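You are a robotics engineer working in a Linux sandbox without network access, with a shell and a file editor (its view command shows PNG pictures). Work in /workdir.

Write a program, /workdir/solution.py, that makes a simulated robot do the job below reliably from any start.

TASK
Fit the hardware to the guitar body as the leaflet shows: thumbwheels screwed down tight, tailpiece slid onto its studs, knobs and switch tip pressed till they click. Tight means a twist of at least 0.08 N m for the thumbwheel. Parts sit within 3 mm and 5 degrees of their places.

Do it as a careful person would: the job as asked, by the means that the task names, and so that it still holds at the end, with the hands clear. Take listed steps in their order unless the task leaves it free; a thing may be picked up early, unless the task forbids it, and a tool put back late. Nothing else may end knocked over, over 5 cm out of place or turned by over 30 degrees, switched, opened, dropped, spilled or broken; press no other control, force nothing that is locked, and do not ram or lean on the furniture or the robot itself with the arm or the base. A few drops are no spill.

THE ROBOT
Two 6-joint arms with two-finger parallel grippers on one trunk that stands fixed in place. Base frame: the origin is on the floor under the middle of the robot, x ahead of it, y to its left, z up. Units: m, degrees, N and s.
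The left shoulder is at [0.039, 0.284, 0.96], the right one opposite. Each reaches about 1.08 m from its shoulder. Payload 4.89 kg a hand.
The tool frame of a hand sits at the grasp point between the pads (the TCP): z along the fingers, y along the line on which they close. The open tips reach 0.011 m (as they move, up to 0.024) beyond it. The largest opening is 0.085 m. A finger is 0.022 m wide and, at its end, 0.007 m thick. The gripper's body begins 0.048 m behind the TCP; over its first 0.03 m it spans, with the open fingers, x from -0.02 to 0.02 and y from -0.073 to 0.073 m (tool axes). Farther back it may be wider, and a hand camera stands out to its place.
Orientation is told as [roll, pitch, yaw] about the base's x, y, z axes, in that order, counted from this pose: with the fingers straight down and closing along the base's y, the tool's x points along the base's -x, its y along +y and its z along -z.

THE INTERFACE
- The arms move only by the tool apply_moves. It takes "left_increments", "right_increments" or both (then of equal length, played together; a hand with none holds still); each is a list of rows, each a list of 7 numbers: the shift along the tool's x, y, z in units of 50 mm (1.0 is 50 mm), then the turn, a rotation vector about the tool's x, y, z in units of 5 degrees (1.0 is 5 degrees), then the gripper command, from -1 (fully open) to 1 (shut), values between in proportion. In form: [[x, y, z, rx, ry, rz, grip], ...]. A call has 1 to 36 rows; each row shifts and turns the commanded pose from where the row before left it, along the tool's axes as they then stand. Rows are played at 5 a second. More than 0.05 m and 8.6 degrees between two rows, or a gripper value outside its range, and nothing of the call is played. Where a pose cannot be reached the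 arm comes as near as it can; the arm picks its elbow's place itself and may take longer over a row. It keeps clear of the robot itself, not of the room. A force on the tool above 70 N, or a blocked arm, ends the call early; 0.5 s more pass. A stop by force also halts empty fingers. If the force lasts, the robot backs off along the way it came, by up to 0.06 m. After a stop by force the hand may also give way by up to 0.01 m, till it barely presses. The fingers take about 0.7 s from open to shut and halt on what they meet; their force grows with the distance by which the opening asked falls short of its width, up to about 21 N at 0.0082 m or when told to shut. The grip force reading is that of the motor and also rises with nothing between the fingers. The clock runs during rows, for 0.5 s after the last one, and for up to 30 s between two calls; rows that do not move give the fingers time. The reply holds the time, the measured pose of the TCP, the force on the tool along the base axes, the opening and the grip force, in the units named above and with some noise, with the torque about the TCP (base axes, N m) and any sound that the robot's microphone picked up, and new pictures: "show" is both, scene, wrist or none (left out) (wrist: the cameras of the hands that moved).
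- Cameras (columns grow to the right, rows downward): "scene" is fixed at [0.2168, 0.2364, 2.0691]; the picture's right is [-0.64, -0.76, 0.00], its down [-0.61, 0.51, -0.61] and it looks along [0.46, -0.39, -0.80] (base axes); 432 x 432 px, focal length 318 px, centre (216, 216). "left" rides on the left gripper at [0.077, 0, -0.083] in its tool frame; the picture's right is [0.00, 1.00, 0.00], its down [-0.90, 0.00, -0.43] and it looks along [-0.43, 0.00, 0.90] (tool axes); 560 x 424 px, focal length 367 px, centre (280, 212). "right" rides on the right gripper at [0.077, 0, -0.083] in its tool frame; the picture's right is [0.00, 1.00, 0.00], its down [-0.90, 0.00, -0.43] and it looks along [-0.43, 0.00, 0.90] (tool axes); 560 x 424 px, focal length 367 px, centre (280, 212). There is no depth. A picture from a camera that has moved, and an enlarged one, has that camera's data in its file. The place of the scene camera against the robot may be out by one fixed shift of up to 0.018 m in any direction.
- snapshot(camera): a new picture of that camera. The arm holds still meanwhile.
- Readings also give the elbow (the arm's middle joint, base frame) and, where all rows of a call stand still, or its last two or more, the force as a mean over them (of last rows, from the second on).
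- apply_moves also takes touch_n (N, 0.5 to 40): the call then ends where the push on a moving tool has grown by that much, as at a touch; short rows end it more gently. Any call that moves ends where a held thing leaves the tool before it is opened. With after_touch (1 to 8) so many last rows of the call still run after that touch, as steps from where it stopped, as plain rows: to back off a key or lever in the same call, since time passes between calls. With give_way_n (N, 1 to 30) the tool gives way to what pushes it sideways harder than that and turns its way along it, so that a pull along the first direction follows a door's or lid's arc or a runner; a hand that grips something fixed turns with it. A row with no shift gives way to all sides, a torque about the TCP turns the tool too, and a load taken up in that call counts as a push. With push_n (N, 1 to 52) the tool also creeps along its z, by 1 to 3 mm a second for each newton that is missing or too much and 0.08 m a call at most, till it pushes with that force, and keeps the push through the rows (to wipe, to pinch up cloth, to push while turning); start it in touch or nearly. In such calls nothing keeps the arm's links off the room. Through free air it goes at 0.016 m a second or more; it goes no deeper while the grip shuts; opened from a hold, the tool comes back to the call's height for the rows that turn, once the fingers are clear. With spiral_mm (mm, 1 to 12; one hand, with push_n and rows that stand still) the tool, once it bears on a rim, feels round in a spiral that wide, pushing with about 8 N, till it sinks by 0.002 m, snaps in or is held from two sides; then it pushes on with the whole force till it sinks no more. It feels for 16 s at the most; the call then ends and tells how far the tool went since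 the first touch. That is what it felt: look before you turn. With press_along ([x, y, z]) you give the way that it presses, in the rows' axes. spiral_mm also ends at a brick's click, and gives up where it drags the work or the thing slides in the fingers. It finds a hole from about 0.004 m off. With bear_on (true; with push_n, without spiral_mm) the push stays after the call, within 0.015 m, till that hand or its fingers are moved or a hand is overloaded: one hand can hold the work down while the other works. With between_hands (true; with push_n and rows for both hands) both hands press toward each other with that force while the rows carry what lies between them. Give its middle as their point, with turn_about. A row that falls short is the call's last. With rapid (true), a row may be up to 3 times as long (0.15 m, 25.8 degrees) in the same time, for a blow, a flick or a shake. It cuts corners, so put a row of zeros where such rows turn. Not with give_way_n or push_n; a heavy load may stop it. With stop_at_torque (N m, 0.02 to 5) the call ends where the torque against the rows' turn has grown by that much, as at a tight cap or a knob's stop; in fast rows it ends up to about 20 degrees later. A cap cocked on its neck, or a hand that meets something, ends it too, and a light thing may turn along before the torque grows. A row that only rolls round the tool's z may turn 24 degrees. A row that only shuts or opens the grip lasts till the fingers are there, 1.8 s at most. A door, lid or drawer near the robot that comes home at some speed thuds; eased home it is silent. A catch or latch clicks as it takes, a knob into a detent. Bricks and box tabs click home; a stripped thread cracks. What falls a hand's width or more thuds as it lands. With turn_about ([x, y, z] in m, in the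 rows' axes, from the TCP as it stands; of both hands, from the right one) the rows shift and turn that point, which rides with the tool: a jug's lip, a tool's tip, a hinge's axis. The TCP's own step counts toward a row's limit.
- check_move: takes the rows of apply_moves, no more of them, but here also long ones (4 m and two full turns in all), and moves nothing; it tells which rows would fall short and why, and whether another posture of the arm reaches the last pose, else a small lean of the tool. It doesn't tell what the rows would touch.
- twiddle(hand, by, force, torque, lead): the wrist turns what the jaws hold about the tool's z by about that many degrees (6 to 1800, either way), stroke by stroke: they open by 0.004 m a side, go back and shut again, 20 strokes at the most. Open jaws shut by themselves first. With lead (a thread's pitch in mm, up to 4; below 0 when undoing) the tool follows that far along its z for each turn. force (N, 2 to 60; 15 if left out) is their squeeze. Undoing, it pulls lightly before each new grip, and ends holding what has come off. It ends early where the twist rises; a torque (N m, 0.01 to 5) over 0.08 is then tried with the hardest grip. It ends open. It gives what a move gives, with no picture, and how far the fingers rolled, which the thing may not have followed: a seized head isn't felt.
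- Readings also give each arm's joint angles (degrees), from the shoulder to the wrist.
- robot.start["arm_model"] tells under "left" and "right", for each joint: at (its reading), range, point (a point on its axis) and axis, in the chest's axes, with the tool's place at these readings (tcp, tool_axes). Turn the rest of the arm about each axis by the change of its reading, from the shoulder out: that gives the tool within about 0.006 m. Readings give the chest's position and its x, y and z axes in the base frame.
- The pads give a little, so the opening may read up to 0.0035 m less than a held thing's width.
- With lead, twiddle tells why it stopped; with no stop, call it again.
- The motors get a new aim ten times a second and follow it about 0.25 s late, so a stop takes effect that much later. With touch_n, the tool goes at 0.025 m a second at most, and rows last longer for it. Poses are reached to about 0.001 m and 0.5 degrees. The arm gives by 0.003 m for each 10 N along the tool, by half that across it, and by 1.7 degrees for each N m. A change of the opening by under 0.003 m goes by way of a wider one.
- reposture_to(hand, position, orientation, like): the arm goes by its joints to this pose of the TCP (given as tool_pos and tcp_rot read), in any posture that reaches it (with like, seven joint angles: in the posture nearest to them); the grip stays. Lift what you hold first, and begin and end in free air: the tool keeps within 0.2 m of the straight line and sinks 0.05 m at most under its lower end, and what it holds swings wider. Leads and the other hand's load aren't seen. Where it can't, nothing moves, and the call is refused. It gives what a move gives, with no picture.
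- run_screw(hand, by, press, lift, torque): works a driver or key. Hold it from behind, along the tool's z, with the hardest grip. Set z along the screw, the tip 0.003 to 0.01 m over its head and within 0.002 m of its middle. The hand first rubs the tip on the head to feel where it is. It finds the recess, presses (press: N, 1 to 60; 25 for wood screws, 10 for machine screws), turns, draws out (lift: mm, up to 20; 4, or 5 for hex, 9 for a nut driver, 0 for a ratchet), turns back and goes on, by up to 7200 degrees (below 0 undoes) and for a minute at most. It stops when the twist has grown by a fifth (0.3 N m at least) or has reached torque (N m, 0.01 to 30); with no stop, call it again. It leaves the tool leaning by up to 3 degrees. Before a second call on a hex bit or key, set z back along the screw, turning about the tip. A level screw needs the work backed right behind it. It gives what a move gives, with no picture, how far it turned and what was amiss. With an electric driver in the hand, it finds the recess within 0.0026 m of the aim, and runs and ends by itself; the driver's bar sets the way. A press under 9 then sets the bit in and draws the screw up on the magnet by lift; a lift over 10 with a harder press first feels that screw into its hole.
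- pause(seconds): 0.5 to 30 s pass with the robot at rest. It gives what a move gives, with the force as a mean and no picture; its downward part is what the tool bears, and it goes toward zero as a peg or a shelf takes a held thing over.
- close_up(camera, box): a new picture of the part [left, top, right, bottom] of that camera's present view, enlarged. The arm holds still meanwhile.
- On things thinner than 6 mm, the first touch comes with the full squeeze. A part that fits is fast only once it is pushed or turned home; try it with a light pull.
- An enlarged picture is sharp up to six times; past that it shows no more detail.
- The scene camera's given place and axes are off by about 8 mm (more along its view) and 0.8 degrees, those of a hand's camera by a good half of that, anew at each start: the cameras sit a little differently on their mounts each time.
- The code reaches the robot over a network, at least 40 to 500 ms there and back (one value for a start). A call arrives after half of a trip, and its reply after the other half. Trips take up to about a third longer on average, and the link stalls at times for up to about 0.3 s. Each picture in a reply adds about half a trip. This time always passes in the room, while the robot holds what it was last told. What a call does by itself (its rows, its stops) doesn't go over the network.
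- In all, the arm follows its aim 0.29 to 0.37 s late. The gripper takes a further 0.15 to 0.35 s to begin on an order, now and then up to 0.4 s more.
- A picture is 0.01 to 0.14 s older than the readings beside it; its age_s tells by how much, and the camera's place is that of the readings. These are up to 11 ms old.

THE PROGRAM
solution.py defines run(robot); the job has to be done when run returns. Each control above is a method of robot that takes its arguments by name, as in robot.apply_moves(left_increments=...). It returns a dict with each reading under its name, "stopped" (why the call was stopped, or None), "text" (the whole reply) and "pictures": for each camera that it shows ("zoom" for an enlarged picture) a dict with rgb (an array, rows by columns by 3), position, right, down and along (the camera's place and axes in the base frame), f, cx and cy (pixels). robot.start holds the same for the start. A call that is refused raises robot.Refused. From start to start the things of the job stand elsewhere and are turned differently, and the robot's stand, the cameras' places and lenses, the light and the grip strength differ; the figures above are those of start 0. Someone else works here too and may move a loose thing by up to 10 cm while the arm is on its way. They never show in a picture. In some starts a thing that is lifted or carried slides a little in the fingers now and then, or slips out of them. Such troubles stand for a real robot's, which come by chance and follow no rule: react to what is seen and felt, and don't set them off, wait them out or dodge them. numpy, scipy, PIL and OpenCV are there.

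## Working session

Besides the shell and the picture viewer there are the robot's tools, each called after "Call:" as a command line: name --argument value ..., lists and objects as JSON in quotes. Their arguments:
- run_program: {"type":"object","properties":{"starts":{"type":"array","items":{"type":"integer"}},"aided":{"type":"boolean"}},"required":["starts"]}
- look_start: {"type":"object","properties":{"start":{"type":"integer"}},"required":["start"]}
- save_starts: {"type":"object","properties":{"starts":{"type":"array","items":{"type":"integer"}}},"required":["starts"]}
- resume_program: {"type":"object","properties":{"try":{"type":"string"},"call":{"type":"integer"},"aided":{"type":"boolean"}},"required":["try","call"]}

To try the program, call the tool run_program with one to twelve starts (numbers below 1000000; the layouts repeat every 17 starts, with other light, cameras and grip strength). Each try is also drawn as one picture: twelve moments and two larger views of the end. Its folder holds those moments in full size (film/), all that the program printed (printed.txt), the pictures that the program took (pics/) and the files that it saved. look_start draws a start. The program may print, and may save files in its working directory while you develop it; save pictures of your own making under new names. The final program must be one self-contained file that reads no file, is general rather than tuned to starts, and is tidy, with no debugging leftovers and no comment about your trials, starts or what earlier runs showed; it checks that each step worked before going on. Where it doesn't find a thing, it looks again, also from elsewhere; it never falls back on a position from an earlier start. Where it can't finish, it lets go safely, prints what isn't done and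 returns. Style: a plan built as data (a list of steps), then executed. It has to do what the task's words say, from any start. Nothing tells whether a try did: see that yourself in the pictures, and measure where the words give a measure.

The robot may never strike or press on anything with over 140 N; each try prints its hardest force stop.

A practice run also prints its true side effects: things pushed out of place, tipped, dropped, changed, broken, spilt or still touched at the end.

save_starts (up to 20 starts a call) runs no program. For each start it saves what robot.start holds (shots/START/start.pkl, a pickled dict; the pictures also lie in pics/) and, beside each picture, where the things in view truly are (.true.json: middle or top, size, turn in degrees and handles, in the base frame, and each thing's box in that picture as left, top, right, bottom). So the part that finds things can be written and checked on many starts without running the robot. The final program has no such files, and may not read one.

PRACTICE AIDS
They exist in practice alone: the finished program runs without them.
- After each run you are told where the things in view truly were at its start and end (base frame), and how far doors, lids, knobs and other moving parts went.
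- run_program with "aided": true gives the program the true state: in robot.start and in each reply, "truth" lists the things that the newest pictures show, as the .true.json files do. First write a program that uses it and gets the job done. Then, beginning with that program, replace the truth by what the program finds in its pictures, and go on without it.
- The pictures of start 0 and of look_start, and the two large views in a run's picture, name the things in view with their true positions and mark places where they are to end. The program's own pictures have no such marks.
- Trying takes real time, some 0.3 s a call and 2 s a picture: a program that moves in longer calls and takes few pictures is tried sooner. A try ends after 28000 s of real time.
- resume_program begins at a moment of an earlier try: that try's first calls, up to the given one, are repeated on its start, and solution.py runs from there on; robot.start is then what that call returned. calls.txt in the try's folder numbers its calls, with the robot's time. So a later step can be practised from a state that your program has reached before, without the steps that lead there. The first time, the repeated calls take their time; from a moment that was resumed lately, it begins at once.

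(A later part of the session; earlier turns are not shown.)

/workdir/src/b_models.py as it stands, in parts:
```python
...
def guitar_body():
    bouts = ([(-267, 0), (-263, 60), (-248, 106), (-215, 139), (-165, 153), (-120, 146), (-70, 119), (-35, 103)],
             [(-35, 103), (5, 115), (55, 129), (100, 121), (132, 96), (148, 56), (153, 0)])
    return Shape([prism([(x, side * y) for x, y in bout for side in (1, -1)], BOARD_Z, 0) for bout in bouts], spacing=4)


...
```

```bash
cd /workdir; sed -i 's/\[(-35, 103), (5, 115)/[(-36, 103), (5, 115)/' src/b_models.py; d=$(ls -d runs/* | tail -1); grep -v "travel\|photograph<look" $d/spy.txt | sed 's/<TEST<run//; s/<TEST//' | cut -c1-330
```

```text
#3 None look<run<run snapshot right pic0
#5 None look<run<run snapshot right pic1
#7 None look<run<run snapshot right pic2
#9 None look<run<run snapshot right pic3
#11 None look<run<run snapshot right pic4
#14 None look<run<run snapshot left pic5
#16 None look<run<run snapshot left pic6
#18 None look<run<run snapshot left pic7
#20 None look<run<run snapshot left pic8
#22 None look<run<run snapshot left pic9
#24 None look<measure<bring close_up left pic10
#26 None look<measure<bring close_up left pic11
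    >> silver pickup in guitar [-413.8  -57.9  -29.3] r[  0.    0.  -61.5] tilt 0.0 score 0.4488569927166072
    >> silver pickup grasp [ 0.   0.  26.6] r[127.3 127.3  -0. ] 0.8301062805341124 lean 0.0
#27 64.7 rest<open_to<bring l n1 [786.8 419.1 865.1] [0.2, 0.2, 164.8] F[0.0, -0.9, -0.4] T[0.01, 0.01, 0.0] w41.3  | 
#29 None bring close_up left pic12
#30 68.7 line<bring l n1 [778.7 422.3 808.8] [-0.1, 0.1, 118.4] F[0.5, -0.1, 0.0] T[0.0, 0.0, -0.04] w41.3  | 
#31 70.2 line<bring l n1 [778.6 422.3 793.9] [-0.1, 0.1, 118.4] F[0.3, 0.3, -1.1] T[-0.02, -0.02, -0.02] w41.3 {'touch_n': 4} | 
#32 71.4 rest<bring l n2 [778.6 422.3 794.1] [-0.1, 0.1, 118.4] F[1.6, -0.7, -0.1] T[-0.01, 0.0, 0.0] w41.3  | 
#33 72.9 rest<open_to<bring l n1 [778.5 422.2 794.1] [-0.1, 0.1, 118.3] F[-0.5, -0.6, 0.5] T[-0.04, 0.03, 0.03] w29.9  | 
#34 74.1 rest<bring l n2 [778.5 422.2 794.1] [-0.1, 0.1, 118.4] F[-0.4, 0.3, 0.9] T[-0.01, 0.03, -0.03] w29.9  | 
#35 75.2 line<move<bring l n1 [778.  422.4 823.9] [-0.1, 0.1, 118.4] F[0.4, 0.1, -0.8] T[-0.03, 0.03, 0.0] w29.9  | 
#37 None bring close_up left pic13
    >> in hand change [-1.06 -0.    0.71] [ 0.  -0.2  0. ] 0.5069537194363841
#38 83.8 line<move l n1 [837.7  54.2 835.9] [-0.2, -0.3, -0.1] F[0.0, 0.3, 1.0] T[0.05, -0.02, -0.05] w29.9 {'touch_n': 3} | stopped in row 1 (left hand): the force on the tool changed by as much as was asked; the commanded pose now lies on the row's line, as far along as the tool got
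#39 85.1 rest l n2 [837.8  54.2 835.9] [-0.2, -0.2, -0.1] F[-0.4, 0.9, 0.5] T[0.0, -0.03, -0.01] w29.9  | 
    >> touch [-1.7 -2.8 13.5] r[-0.3  0.1  0. ] world [ 2.8 -1.7 13.5]
#40 91.7 rest<spiral l n3 [835.   56.2 821.7] [0.1, 0.0, 0.1] F[1.0, 0.7, 0.5] T[-0.03, 0.0, 0.01] w29.9 {'push_n': 12, 'spiral_mm': 5, 'press_along': [0.005, 0.003, 1.0]} | the left tool went since the first touch: [-0.0028, 0.0019, -0.0142] / stopped in row 3 (left hand): it sank and bears again, or is held from two sides; the
    >> spiral [ 0.4  0.1 -0.7] r[-0.1 -0.2  0.2] world [-0.1  0.4 -0.7]
#41 93.0 line<move l n1 [835.   56.2 821.7] [0.1, 0.0, 0.1] F[-0.1, -0.1, 0.7] T[0.0, -0.04, -0.02] w29.9 {'touch_n': 8} | stopped in row 1 (left hand): the force on the tool changed by as much as was asked; the commanded pose now lies on the row's line, as far along as the tool got
#42 94.2 rest l n2 [835.   56.2 821.7] [0.1, 0.0, 0.1] F[0.7, 0.4, 0.7] T[0.01, -0.01, -0.02] w29.9  | 
    >> down [ 0.4  0.1 -0.7] r[-0.1 -0.2  0.2] world [-0.1  0.4 -0.7]
#43 95.7 rest<open_to<release l n1 [835.   56.2 821.7] [0.1, 0.0, 0.1] F[-1.0, 0.6, -0.7] T[0.0, -0.02, 0.02] w36.4  | 
#44 96.9 line<move<release l n2 [834.7  56.4 861.5] [0.1, 0.0, 0.1] F[-1.3, -0.7, 0.5] T[0.03, -0.02, 0.0] w36.4  | 
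#46 None look<measure<release close_up left pic14
#48 None look<measure<release close_up left pic15
    >> silver pickup in guitar [-49.4   0.3  -0.4] r[  8.4   0.6 179.4] tilt 5.4 score 0.4725332823369263
#50 None look<measure<bring close_up left pic16
#52 None look<measure<bring close_up left pic17
    >> black pickup in guitar [-486.9 -174.9  -42.9] r[  0.    0.  -21.6] tilt 0.0 score 0.5220333091544074
    >> black pickup grasp [ 0.   0.  26.6] r[127.3 127.3  -0. ] 0.8301062805341124 lean 0.0
#53 116.5 rest<open_to<bring l n1 [656.  487.2 851. ] [0.0, -0.1, 59.9] F[-0.1, 0.4, 0.2] T[-0.02, -0.02, -0.02] w41.3  | 
#55 None bring close_up left pic18
#56 122.0 line<bring l n1 [662.2 495.3 794.8] [0.3, -0.1, 158.4] F[0.5, 0.1, 0.0] T[0.0, -0.01, 0.01] w41.3  | 
#57 123.4 line<bring l n1 [661.9 495.2 779.9] [0.3, -0.1, 158.4] F[0.0, -0.5, 0.5] T[-0.03, 0.01, -0.01] w41.3 {'touch_n': 4} | 
#58 124.7 rest<bring l n2 [661.9 495.2 779.9] [0.3, -0.1, 158.4] F[-0.9, -0.2, 1.3] T[0.0, -0.04, 0.0] w41.3  | 
#59 126.2 rest<open_to<bring l n1 [661.9 495.2 780. ] [0.2, -0.1, 158.4] F[-0.2, 1.2, 0.1] T[0.01, 0.02, -0.01] w29.7  | 
#60 127.4 rest<bring l n2 [661.9 495.2 780. ] [0.2, -0.1, 158.4] F[0.9, 0.0, 0.4] T[0.01, 0.02, -0.01] w29.7  | 
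#61 128.5 line<move<bring l n1 [660.9 495.1 809.1] [0.3, -0.1, 158.4] F[0.2, 0.5, -1.9] T[0.01, 0.03, -0.02] w29.7  | 
#63 None bring close_up left pic19
    >> in hand change [-1.46  0.    1.59] [-0.  -0.3  0. ] 0.44951420612442494
#64 138.8 line<move l n1 [834.6   7.9 822. ] [0.2, 0.1, 0.3] F[-0.3, 0.3, 0.9] T[0.04, -0.01, 0.02] w29.7 {'touch_n': 3} | stopped in row 1 (left hand): the force on the tool changed by as much as was asked; the commanded pose now lies on the row's line, as far along as the tool got
#65 140.1 rest l n2 [834.6   7.9 822.5] [0.2, 0.1, 0.3] F[0.7, 0.1, -1.2] T[-0.03, -0.01, 0.0] w29.7  | 
    >> touch [ 0.2 -0.3  0.6] r[0.2 0.  0.3] world [0.3 0.2 0.6]
#66 141.3 line<move l n1 [834.8   7.8 822. ] [0.2, 0.1, 0.3] F[0.8, 0.8, 0.5] T[0.01, -0.03, 0.01] w29.7 {'touch_n': 8} | stopped in row 1 (left hand): the force on the tool changed by as much as was asked; the commanded pose now lies on the row's line, as far along as the tool got
#67 142.6 rest l n2 [834.7   7.8 822. ] [0.2, 0.1, 0.3] F[0.3, 0.8, -0.3] T[0.04, -0.03, 0.0] w29.7  | 
    >> down [ 0.1 -0.4  0.1] r[0.2 0.  0.3] world [0.4 0.1 0.1]
#68 144.5 rest<open_to<release l n1 [834.7   7.8 822. ] [0.2, 0.1, -0.2] F[-0.2, 0.1, 0.5] T[0.03, -0.03, -0.01] w36.2  | 
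#69 145.8 line<move<release l n2 [834.    7.9 862.3] [0.2, 0.1, -0.2] F[-0.5, 0.0, 0.4] T[0.04, -0.01, 0.01] w36.2  | 
#71 None look<measure<release close_up left pic20
#73 None look<measure<release close_up left pic21
    >> black pickup in guitar [ 0.2  0.5 -1.2] r[ -1.3   0.4 179.9] tilt 0.9 score 0.6038498497735925
#76 None look<measure<bring close_up right pic22
#78 None look<measure<bring close_up right pic23
    >> dome knob in guitar [ 169.3 -189.3  -32.5] r[  0.    0.  147.8] tilt 0.0 score 0.7527621666289054
    >> dome knob grasp [ 0.   0.  20.7] r[127.3 127.3  -0. ] 0.9624674794270768 lean 0.0
#79 169.5 rest<open_to<bring r n1 [ 654.8 -162.3  859.8] [0.2, 0.0, 165.1] F[-0.3, -0.2, -0.8] T[-0.03, 0.02, -0.02] w33.7  | 
#81 None bring close_up right pic24
#82 177.6 line<bring r n1 [ 646.4 -160.1  799.3] [0.0, 0.1, -32.4] F[-0.2, 1.2, 0.7] T[0.04, -0.03, -0.01] w33.7  | 
#83 179.0 line<bring r n1 [ 646.4 -159.9  784.3] [0.0, 0.1, -32.3] F[0.3, 0.5, -0.7] T[0.04, 0.0, -0.01] w33.7 {'touch_n': 4} | 
#84 180.3 rest<bring r n2 [ 646.4 -159.9  784.3] [0.0, 0.1, -32.3] F[0.0, 0.6, -0.2] T[0.02, -0.01, -0.02] w33.7  | 
#85 181.8 rest<open_to<bring r n1 [ 646.4 -159.9  784.5] [0.0, 0.1, -32.3] F[0.3, -0.1, 0.5] T[-0.03, 0.01, 0.0] w20.9  | 
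#86 183.0 rest<bring r n2 [ 646.4 -159.9  784.5] [0.0, 0.1, -32.3] F[-0.1, -0.2, 0.0] T[0.02, -0.02, 0.0] w20.9  | 
#87 184.1 line<move<bring r n1 [ 645.5 -160.5  814.2] [0.0, 0.1, -32.3] F[0.2, -0.1, -0.3] T[-0.02, -0.01, 0.04] w20.9  | 
#89 None bring close_up right pic25
    >> in hand change [-0.5  -0.    0.44] [ 0.   0.4 -0. ] 0.5191011737896956
#90 189.4 line<move r n1 [732.5 137.5 840. ] [0.1, 0.0, 29.8] F[-0.5, -0.1, -0.3] T[-0.01, -0.03, 0.0] w20.9 {'touch_n': 3} | stopped in row 1 (right hand): the force on the tool changed by as much as was asked; the commanded pose now lies on the row's line, as far along as the tool got
#91 190.7 rest r n2 [732.6 137.6 840.8] [0.1, 0.0, 29.8] F[0.8, -0.9, -0.9] T[0.0, -0.01, 0.03] w20.9  | 
    >> touch [ 1.  -2.9 10.7] r[-0.1 -0.1 -0.1] world [ 2.   2.3 10.7]
#92 193.7 rest<spiral r n3 [732.2 136.3 833.8] [-0.1, 0.3, 29.8] F[-0.5, -1.1, 0.7] T[0.06, -0.03, 0.03] w20.9 {'push_n': 10, 'spiral_mm': 4, 'press_along': [0.0, -0.002, 1.0]} | the right tool went since the first touch: [-0.0006, -0.0011, -0.0059] / stopped in row 3 (right hand): it sank and bears again, or is held from two si
    >> spiral [ 0.  -1.8  3.7] r[ 0.2  0.1 -0.1] world [1.5 0.9 3.7]
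#93 194.7 line<move r n1 [732.2 136.3 833.9] [-0.1, 0.3, 29.8] F[-0.7, -0.6, 2.9] T[-0.02, -0.02, -0.02] w20.9  | 
#94 196.0 rest r n2 [732.2 136.3 833.8] [-0.1, 0.3, 29.8] F[-0.7, -0.7, 1.6] T[-0.01, -0.01, -0.02] w20.9  | 
    >> press [ 0.  -1.8  3.7] r[ 0.2  0.1 -0.1] world [1.5 0.9 3.7]
#95 197.0 line<move r n1 [732.2 136.3 833.7] [-0.1, 0.2, 29.8] F[-0.5, -0.5, 6.7] T[-0.02, 0.05, -0.01] w20.9  | 
#96 198.3 rest r n2 [732.2 136.2 833.5] [-0.1, 0.2, 29.8] F[-1.2, -1.4, 6.0] T[-0.01, -0.01, 0.02] w20.9  | 
    >> press [-0.1 -1.8  3.4] r[ 0.1  0.1 -0.1] world [1.6 0.8 3.4]
#97 199.3 line<move r n1 [732.2 136.2 833.4] [-0.1, 0.2, 29.8] F[-1.5, -1.0, 7.4] T[-0.03, -0.01, -0.02] w20.9  | 
#98 200.6 rest r n2 [732.2 136.3 832.9] [-0.1, 0.2, 29.8] F[-2.4, -2.2, 6.6] T[-0.03, 0.0, 0.0] w20.9  | 
    >> press [ 0.  -1.8  2.8] r[ 0.1  0.1 -0.1] world [1.6 0.9 2.8]
#99 201.7 line<move r n1 [732.1 136.2 832.6] [-0.1, 0.2, 29.8] F[-1.9, -1.0, 8.9] T[-0.03, 0.02, -0.02] w20.9  | 
#100 202.9 rest r n2 [731.9 136.2 832.1] [-0.1, 0.2, 29.8] F[-2.2, -0.9, 8.1] T[-0.02, 0.0, 0.01] w20.9  | 
    >> press [ 0.1 -1.5  2. ] r[ 0.1  0.1 -0.1] world [1.3 0.8 2. ]
#101 204.0 line<move r n1 [731.7 136.1 831.6] [-0.2, 0.4, 29.8] F[-4.3, -4.4, 11.0] T[-0.08, 0.09, -0.01] w20.9  | 
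#102 205.2 rest r n2 [731.5 135.9 830.8] [-0.2, 0.4, 29.8] F[-5.3, -4.7, 9.3] T[-0.01, 0.04, -0.01] w20.9  | 
    >> press [-0.  -0.9  0.7] r[ 0.3  0.2 -0.1] world [0.8 0.5 0.7]
#103 206.3 line<move r n1 [731.4 136.2 829.7] [-0.2, 0.4, 29.8] F[-4.3, -4.7, 9.5] T[-0.09, 0.1, 0.02] w20.9  | 
#104 207.6 rest r n2 [731.7 136.1 828.9] [-0.2, 0.4, 29.8] F[-4.3, -3.3, 7.7] T[-0.08, 0.08, 0.0] w20.9  | 
    >> press [ 0.1 -1.2 -1.2] r[ 0.3  0.2 -0.1] world [ 1.   0.7 -1.2]
#105 208.6 line<move r n1 [731.7 136.1 828.5] [-0.2, 0.4, 29.8] F[-3.8, -5.0, 9.6] T[-0.07, 0.08, -0.01] w20.9  | 
#106 209.9 rest r n2 [731.6 136.1 828.2] [-0.2, 0.4, 29.8] F[-3.3, -3.4, 9.0] T[-0.07, 0.07, -0.01] w20.9  | heard: snap
    >> press [ 0.1 -1.1 -1.9] r[ 0.3  0.2 -0.1] world [ 0.9  0.7 -1.9]
#107 212.7 rest<open_to<release r n1 [731.4 135.9 827.8] [-0.1, 0.3, 29.8] F[0.3, -0.4, 1.0] T[-0.01, -0.01, 0.0] w28.0  | 
#108 213.9 line<move<release r n2 [732.  136.2 863.2] [-0.1, 0.3, 29.8] F[1.1, 0.3, 0.1] T[0.0, 0.03, 0.02] w28.0  | 
#110 None look<measure<release close_up right pic26
#112 None look<measure<release close_up right pic27
    >> dome knob in guitar [-127.1 -105.    12.8] r[  -0.8   -0.2 -150.3] tilt 0.6 score 0.7243051765439993
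#114 None look<measure<bring close_up right pic28
#116 None look<measure<bring close_up right pic29
    >> dome knob2 in guitar [  23.4 -179.6  -32.5] r[  0.    0.  178.3] tilt 0.0 score 0.7382031464936755
    >> dome knob2 grasp [ 0.   2.  21.3] r[123.1 123.1  -8.6] 1.073950296997491 lean 7.999999999999981
#117 230.4 rest<open_to<bring r n1 [626.6 -24.6 856.1] [13.7, -6.5, -30.8] F[0.6, 0.5, -0.1] T[-0.02, -0.02, -0.04] w33.2  | 
#119 None bring close_up right pic30
#120 233.8 line<bring r n1 [652.4 -15.8 798.9] [0.1, -7.8, -2.1] F[0.2, 0.3, 0.0] T[0.01, 0.01, 0.03] w33.2  | 
#121 235.3 line<bring r n1 [652.5 -15.9 784.4] [0.1, -7.9, -2.1] F[-0.1, 0.2, -0.2] T[-0.02, 0.0, 0.0] w33.2 {'touch_n': 4} | 
#122 236.6 rest<bring r n2 [652.5 -15.9 784.3] [0.1, -7.9, -2.1] F[0.3, -1.3, 0.1] T[0.02, -0.02, -0.01] w33.2  | 
#123 238.2 rest<open_to<bring r n1 [652.5 -15.9 784.5] [0.1, -7.9, -2.1] F[1.4, -0.8, -0.1] T[-0.01, 0.0, 0.01] w20.9  | 
#124 239.5 rest<bring r n2 [652.5 -15.9 784.5] [0.1, -7.9, -2.1] F[0.0, 1.0, 0.6] T[0.02, -0.01, 0.02] w20.9  | 
#125 240.5 line<move<bring r n1 [653.1 -15.2 814.5] [0.1, -7.9, -2.1] F[0.0, -0.2, -1.8] T[-0.03, -0.01, 0.02] w20.9  | 
#127 None bring close_up right pic31
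    >> in hand change [ 0.04  0.   -0.38] [-0.  -0.1 -0. ] 0.5263348842519187
#128 245.4 line<move r n1 [734.9 199.3 830.7] [0.2, -7.8, 29.5] F[0.3, -0.6, 2.2] T[-0.01, -0.01, -0.02] w20.9 {'touch_n': 3} | 
#129 246.7 rest r n2 [734.8 199.3 830.7] [0.2, -7.8, 29.5] F[0.0, -0.9, 1.8] T[0.01, -0.02, 0.03] w20.9  | 
    >> touch [0.7 0.  0.6] r[ 0.1 -0.1 -0.1] world [-0.3  0.6  0.6]
#130 247.7 line<move r n1 [735.  198.9 829.9] [0.1, -7.8, 29.5] F[0.5, -1.2, 2.5] T[0.0, -0.05, -0.01] w20.9  | heard: snap
#131 249.0 rest r n2 [735.  198.9 829.9] [0.1, -7.8, 29.5] F[-0.3, -1.8, 2.6] T[-0.01, 0.05, -0.01] w20.9  | 
    >> press [ 0.2  0.  -0.2] r[ 0.1 -0.  -0.1] world [-0.1  0.1 -0.2]
#132 250.0 line<move r n1 [735.  198.8 829.9] [0.2, -7.8, 29.5] F[-0.4, -1.6, 5.6] T[0.01, 0.04, -0.04] w20.9  | 
#133 251.3 rest r n2 [734.9 198.8 829.9] [0.2, -7.9, 29.5] F[-0.5, -1.9, 6.3] T[-0.02, -0.01, -0.01] w20.9  | 
    >> press [ 0.2  0.1 -0.2] r[-0.  -0.1 -0.1] world [-0.2  0.1 -0.2]
#134 252.3 line<move r n1 [734.9 198.8 829.9] [0.1, -7.9, 29.5] F[-0.5, -1.5, 7.7] T[0.0, 0.01, -0.01] w20.9  | 
#135 253.6 rest r n2 [734.9 198.8 829.9] [0.1, -7.9, 29.5] F[-0.7, -1.9, 8.7] T[-0.06, 0.01, -0.03] w20.9  | 
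    >> press [ 0.1  0.1 -0.2] r[-0.   0.  -0.1] world [-0.2  0.1 -0.2]
#136 254.6 line<move r n1 [734.9 198.8 829.9] [0.1, -8.0, 29.5] F[-1.4, -2.5, 10.7] T[-0.05, 0.0, -0.01] w20.9  | 
#137 255.9 rest r n2 [734.9 198.8 829.8] [0.1, -8.0, 29.5] F[-1.1, -2.4, 10.4] T[-0.01, 0.05, 0.0] w20.9  | 
    >> press [ 0.1  0.1 -0.3] r[-0.1  0.  -0.1] world [-0.2  0.1 -0.3]
#138 256.9 line<move r n1 [734.9 198.8 829.8] [0.1, -8.0, 29.5] F[-0.9, -1.9, 12.6] T[-0.02, 0.0, 0.0] w20.9  | 
#139 258.2 rest r n2 [734.9 198.8 829.8] [0.1, -8.0, 29.5] F[-2.2, -2.1, 12.0] T[-0.04, 0.02, -0.03] w20.9  | 
    >> press [ 0.1  0.1 -0.3] r[-0.1  0.  -0.1] world [-0.2  0.1 -0.3]
#140 259.3 line<move r n1 [735.1 198.9 827.6] [0.1, -8.1, 29.5] F[-0.7, -1.7, 12.8] T[0.0, -0.04, -0.02] w20.9  | 
#141 260.5 rest r n2 [735.2 198.9 827.6] [0.1, -8.0, 29.5] F[-1.5, -0.5, 11.9] T[-0.04, 0.01, 0.0] w20.9  | 
    >> press [ 0.1 -0.2 -2.5] r[-0.1  0.  -0.1] world [ 0.1  0.2 -2.5]
#142 261.6 line<move r n1 [735.3 199.2 826.1] [0.1, -8.0, 29.5] F[-1.5, -1.2, 12.3] T[0.01, -0.02, 0.0] w20.9  | 
#143 262.8 rest r n2 [735.3 199.2 826. ] [0.1, -8.0, 29.5] F[-0.7, -1.1, 11.8] T[-0.03, -0.01, -0.01] w20.9  | 
    >> press [ 0.3 -0.4 -4.1] r[-0.1  0.  -0.1] world [ 0.2  0.5 -4.1]
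#144 265.1 rest<open_to<release r n1 [735.2 199.2 826. ] [0.1, -8.1, 29.5] F[-0.1, 0.2, -0.2] T[0.01, 0.0, -0.02] w28.2  | 
#145 266.4 line<move<release r n2 [735.3 199.1 858.6] [0.1, -8.1, 29.5] F[-0.1, -0.1, 0.3] T[0.0, 0.04, 0.01] w28.2  | 
#147 None look<measure<release close_up right pic32
#149 None look<measure<release close_up right pic33
    >> dome knob2 in guitar [-191.8  -98.2   13. ] r[   0.2   -0.2 -149.1] tilt 0.2 score 0.7520835168476505
#151 None look<measure<bring close_up right pic34
#153 None look<measure<bring close_up right pic35
    >> switch tip in guitar [330.9 -14.6 -33.3] r[ 0.   0.  20.5] tilt 0.0 score 0.7539047506256592
    >> switch tip grasp [ 0.   3.9 20.9] r[118.7 118.7 -16.7] 1.3033349047648068 lean 15.999999999999995
#154 288.6 rest<open_to<bring r n1 [ 812.7 -316.5  859.6] [0.0, 0.0, -45.0] F[0.5, -0.4, 0.5] T[0.0, 0.01, -0.02] w24.0  | 
#156 None bring close_up right pic36
#157 294.4 line<bring r n1 [ 822.8 -321.8  797.9] [-0.2, -16.1, -159.8] F[0.0, 0.0, -1.1] T[0.03, 0.02, 0.02] w24.0  | 
#158 295.9 line<bring r n1 [ 822.6 -321.9  783.1] [-0.2, -16.1, -159.8] F[-0.4, -0.3, 0.9] T[0.0, 0.01, 0.04] w24.0 {'touch_n': 4} | 
#159 297.1 rest<bring r n2 [ 822.6 -321.9  783. ] [-0.2, -16.1, -159.8] F[0.1, 0.3, -0.1] T[0.02, 0.02, 0.01] w24.0  | 
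#160 298.6 rest<open_to<bring r n1 [ 823.5 -321.2  783.1] [-0.2, -16.1, -159.8] F[0.0, -0.1, 0.7] T[0.01, -0.01, -0.01] w12.1  | 
#161 299.9 rest<bring r n2 [ 823.5 -321.2  783.2] [-0.2, -16.1, -159.8] F[0.4, 0.4, -0.3] T[-0.03, 0.01, -0.05] w12.1  | 
#162 300.9 line<move<bring r n1 [ 822.7 -321.4  813.4] [-0.2, -16.1, -159.8] F[0.3, 0.4, -0.1] T[0.03, -0.02, 0.02] w12.1  | 
#164 None bring close_up right pic37
    >> in hand change [-0.21  0.   -1.39] [ 0.   0.4 -0. ] 0.7330085677704198
#165 308.9 line<move r n1 [920.9 -61.1 840.2] [-0.2, -16.0, 14.6] F[-0.8, 2.9, -0.4] T[0.05, 0.08, 0.03] w12.1 {'touch_n': 3} | stopped in row 1 (right hand): the force on the tool changed by as much as was asked; the commanded pose now lies on the row's line, as far along as the tool got
#166 310.2 rest r n2 [920.8 -62.5 840.6] [-0.1, -16.1, 14.6] F[0.0, 0.4, 0.9] T[0.02, 0.01, -0.02] w12.1  | 
    >> touch [-1.1 -0.2  7.6] r[-0.  -0.1 -0.1] world [ 0.5 -1.   7.6]
#167 313.4 rest<spiral r n3 [920.5 -61.2 831.5] [-0.2, -16.1, 14.6] F[0.8, 0.1, 0.6] T[0.01, -0.03, 0.01] w12.1 {'push_n': 10, 'spiral_mm': 4, 'press_along': [0.276, 0.003, 0.961]} | the right tool went since the first touch: [0.0, 0.0002, -0.0056] / heard: snap / stopped in row 3 (right hand): it sank and bears again, or is hel
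    >> spiral [ 0.2 -0.3 -1.5] r[ 0.   0.  -0.1] world [ 0.2  0.3 -1.5]
#168 314.5 line<move r n1 [920.5 -61.2 831.5] [-0.2, -16.1, 14.6] F[0.3, -0.5, 2.1] T[0.01, 0.02, 0.01] w12.1  | 
#169 315.7 rest r n2 [920.5 -61.2 831.5] [-0.2, -16.1, 14.6] F[-0.5, 0.3, 2.3] T[-0.01, -0.02, -0.02] w12.1  | 
    >> press [ 0.2 -0.3 -1.5] r[ 0.   0.  -0.1] world [ 0.2  0.3 -1.5]
#170 316.8 line<move r n1 [920.4 -61.2 831.5] [-0.2, -16.2, 14.6] F[0.0, 0.6, 5.5] T[-0.03, 0.01, -0.01] w12.1  | 
#171 318.0 rest r n2 [920.4 -61.2 831.5] [-0.2, -16.2, 14.6] F[-0.3, -0.6, 6.0] T[0.01, -0.02, 0.04] w12.1  | 
    >> press [ 0.3 -0.2 -1.5] r[-0.1  0.  -0.1] world [ 0.1  0.3 -1.5]
#172 319.1 line<move r n1 [920.4 -61.2 831.5] [-0.2, -16.2, 14.6] F[-0.6, -1.5, 7.7] T[-0.03, 0.0, 0.01] w12.1  | 
#173 320.3 rest r n2 [920.4 -61.2 831.5] [-0.2, -16.2, 14.6] F[0.1, 0.5, 8.0] T[0.0, -0.06, 0.0] w12.1  | 
    >> press [ 0.3 -0.2 -1.5] r[-0.1  0.  -0.1] world [ 0.1  0.3 -1.5]
#174 321.4 line<move r n1 [920.4 -61.2 831.5] [-0.2, -16.3, 14.6] F[-2.2, -0.1, 9.1] T[-0.01, 0.0, -0.03] w12.1  | 
#175 322.7 rest r n2 [920.4 -61.2 831.5] [-0.2, -16.3, 14.6] F[-1.9, -1.3, 10.9] T[0.01, -0.02, -0.01] w12.1  | 
    >> press [ 0.3 -0.2 -1.5] r[-0.2  0.  -0.1] world [ 0.2  0.3 -1.5]
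#176 323.7 line<move r n1 [920.4 -61.2 831.5] [-0.2, -16.4, 14.6] F[-2.1, -1.4, 11.5] T[-0.01, 0.0, 0.0] w12.1  | 
#177 325.0 rest r n2 [920.4 -61.2 831.5] [-0.2, -16.4, 14.6] F[-1.1, -1.2, 12.6] T[-0.03, -0.01, 0.01] w12.1  | 
    >> press [ 0.3 -0.3 -1.5] r[-0.3  0.  -0.1] world [ 0.2  0.3 -1.5]
#178 326.0 line<move r n1 [920.3 -61.1 831.4] [-0.2, -16.4, 14.6] F[-2.5, -1.0, 14.5] T[-0.02, 0.0, 0.01] w12.1  | 
#179 327.3 rest r n2 [920.4 -61.1 831.4] [-0.2, -16.4, 14.6] F[-3.4, -1.2, 15.4] T[0.0, -0.03, -0.01] w12.1  | 
    >> press [ 0.4 -0.3 -1.6] r[-0.3  0.  -0.1] world [ 0.2  0.4 -1.6]
#180 328.4 line<move r n1 [920.4 -61.1 831.3] [-0.2, -16.5, 14.6] F[-2.3, -1.5, 15.6] T[0.0, -0.04, 0.0] w12.1  | 
#181 329.6 rest r n2 [920.4 -61.1 831.2] [-0.2, -16.5, 14.6] F[-3.4, -1.2, 16.2] T[0.0, -0.02, -0.01] w12.1  | 
    >> press [ 0.4 -0.3 -1.8] r[-0.4  0.  -0.1] world [ 0.2  0.4 -1.8]
#182 331.9 rest<open_to<release r n1 [920.3 -61.1 831.3] [-0.2, -16.5, 14.6] F[-0.4, 0.2, 0.1] T[0.01, -0.01, 0.0] w19.1  | 
#183 333.2 line<move<release r n2 [920.9 -61.2 861. ] [-0.2, -16.6, 14.6] F[0.0, 0.7, -0.5] T[0.0, 0.03, 0.0] w19.1  | 
#185 None look<measure<release close_up right pic38
#187 None look<measure<release close_up right pic39
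    >> switch tip in guitar [67.5 90.6 16. ] r[  -0.1    0.  -164.7] tilt 0.1 score 0.8485613270961373
#189 None look<measure<bring close_up right pic40
#191 None look<measure<bring close_up right pic41
    >> tailpiece in guitar [335.9 -75.2 -33.8] r[ -0.   -0.  -92.1] tilt 0.0 score 0.5142386858597354
    >> tailpiece grasp [ 0.  -5.7 19.3] r[-114.  -114.   -24.2] 1.341045631313658 lean 23.99999999999999
#192 356.4 rest<open_to<bring r n1 [ 753.3 -321.5  858. ] [0.1, -0.1, -45.0] F[-0.2, -0.3, 0.0] T[0.0, 0.0, -0.01] w29.0  | 
#194 None bring close_up right pic42
#195 362.4 line<bring r n1 [ 759.2 -322.5  796.2] [-0.2, 24.2, 87.5] F[0.2, 0.6, -0.4] T[-0.02, 0.0, 0.0] w29.0  | 
#196 363.9 line<bring r n1 [ 759.7 -321.8  780.4] [-0.2, 24.2, 87.5] F[-0.4, 0.0, -0.6] T[0.04, -0.01, 0.0] w29.0 {'touch_n': 4} | 
#197 365.2 rest<bring r n2 [ 759.6 -321.8  780.4] [-0.2, 24.2, 87.5] F[0.5, -0.7, -0.9] T[0.05, -0.01, 0.0] w29.0  | 
#198 366.6 rest<open_to<bring r n1 [ 759.6 -321.6  780.8] [-0.2, 24.2, 87.5] F[-0.4, -0.3, 1.1] T[-0.01, 0.03, 0.0] w18.1  | 
#199 367.9 rest<bring r n2 [ 759.6 -321.6  780.8] [-0.2, 24.2, 87.5] F[0.0, 0.4, 1.0] T[0.01, 0.03, -0.02] w18.1  | 
#200 368.9 line<move<bring r n1 [ 759.3 -322.   810.5] [-0.2, 24.2, 87.5] F[0.3, -0.5, -1.0] T[0.02, -0.06, 0.0] w18.1  | 
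#202 None bring close_up right pic43
    >> in hand change [-0.52  0.    1.01] [ 0.  -2.1 -0. ] 0.5594939408315719
#203 375.8 line<move r n1 [831.  190.4 822.7] [-0.1, 24.4, 179.5] F[-0.6, 1.1, 1.0] T[0.02, 0.02, -0.05] w18.1 {'touch_n': 6} | stopped in row 1 (right hand): the force on the tool changed by as much as was asked; the commanded pose now lies on the row's line, as far along as the tool got
#204 377.0 rest r n2 [831.  190.4 822.7] [-0.1, 24.4, 179.5] F[0.5, 0.3, -0.3] T[-0.01, 0.0, -0.01] w18.1  | 
    >> touch [-22.6   2.1  -1.4] r[ 0.2 -0.1 -0.2] world [ 2.1 22.6 -1.4]
#205 None TEST<run<run close_up right pic44
#206 378.4 line<move r n1 [830.7 190.1 824.3] [-0.1, 24.3, 179.5] F[0.7, 0.6, -0.7] T[0.0, 0.01, -0.03] w18.1  | 
#207 379.6 rest r n2 [830.7 190.2 824.4] [-0.1, 24.4, 179.5] F[-0.3, -0.7, 0.1] T[0.0, 0.0, -0.01] w18.1  | 
    >> lifted [-22.4   1.8   0.3] r[ 0.2 -0.1 -0.2] world [ 1.8 22.4  0.3]
#208 381.4 line<move r n1 [829.6 167.6 823.9] [-0.4, 24.2, 179.7] F[-2.4, 4.1, -0.5] T[0.07, 0.04, 0.1] w18.1 {'touch_n': 5} | 
#209 382.7 rest r n2 [829.6 167.5 823.9] [-0.4, 24.2, 179.7] F[-2.4, 4.4, -1.7] T[0.04, -0.01, 0.1] w18.1  | 
    >> slid [ 0.2  0.7 -0.2] r[0.  0.2 0.2] world [ 0.7 -0.2 -0.2]
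#210 None TEST<run<run close_up right pic45
#211 384.0 line<move r n1 [829.6 167.5 823.9] [-0.5, 24.2, 179.6] F[-2.1, 6.5, -2.8] T[0.11, 0.08, 0.07] w18.1  | 
#212 385.3 rest r n2 [829.6 167.5 824. ] [-0.5, 24.2, 179.6] F[-1.6, 6.5, -2.6] T[0.15, 0.07, 0.09] w18.1  | 
    >> press [ 0.2  0.7 -0.1] r[0.  0.3 0.1] world [ 0.7 -0.2 -0.1]
#213 386.3 line<move r n1 [829.5 167.4 824. ] [-0.6, 24.3, 179.6] F[1.8, 9.2, -2.9] T[0.18, 0.05, 0.06] w18.1  | 
#214 387.6 rest r n2 [829.4 167.4 824.1] [-0.6, 24.3, 179.6] F[1.8, 8.3, -2.3] T[0.17, 0.0, 0.1] w18.1  | 
    >> press [ 0.3  0.5 -0. ] r[0.1 0.4 0.1] world [ 0.5 -0.3 -0. ]
#215 388.6 line<move r n1 [829.4 167.2 824.2] [-0.9, 24.4, 179.5] F[2.6, 13.7, -2.3] T[0.21, -0.02, 0.09] w18.1  | 
#216 389.9 rest r n2 [829.2 167.2 824.2] [-0.8, 24.4, 179.5] F[2.2, 12.3, -1.2] T[0.24, -0.02, 0.09] w18.1  | 
    >> press [0.4 0.3 0.1] r[0.2 0.5 0.1] world [ 0.3 -0.4  0.1]
#217 391.0 line<move r n1 [829.1 167.2 824.3] [-0.9, 24.4, 179.5] F[1.4, 14.4, -1.8] T[0.27, 0.0, 0.03] w18.1  | 
#218 392.2 rest r n2 [829.1 167.1 824.3] [-0.9, 24.4, 179.5] F[2.2, 13.5, -2.8] T[0.28, 0.0, 0.08] w18.1  | 
    >> press [0.5 0.2 0.2] r[0.2 0.6 0.2] world [ 0.2 -0.5  0.2]
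#219 394.5 rest<open_to<release r n1 [828.9 167.3 824.3] [-1.0, 24.4, 179.5] F[-0.4, -0.5, -0.4] T[0.0, -0.03, 0.01] w24.2  | 
#220 395.8 line<move<release r n2 [830.2 161.8 863.7] [-0.2, 24.4, 179.8] F[0.4, -0.5, -0.3] T[-0.02, 0.02, -0.01] w24.2  | 
#222 None look<measure<release close_up right pic46
#224 None look<measure<release close_up right pic47
    >> tailpiece in guitar [-159.6   -0.3    8.9] r[ 0.4 -1.5 -0.2] tilt 1.6 score 0.4353921326380727
```

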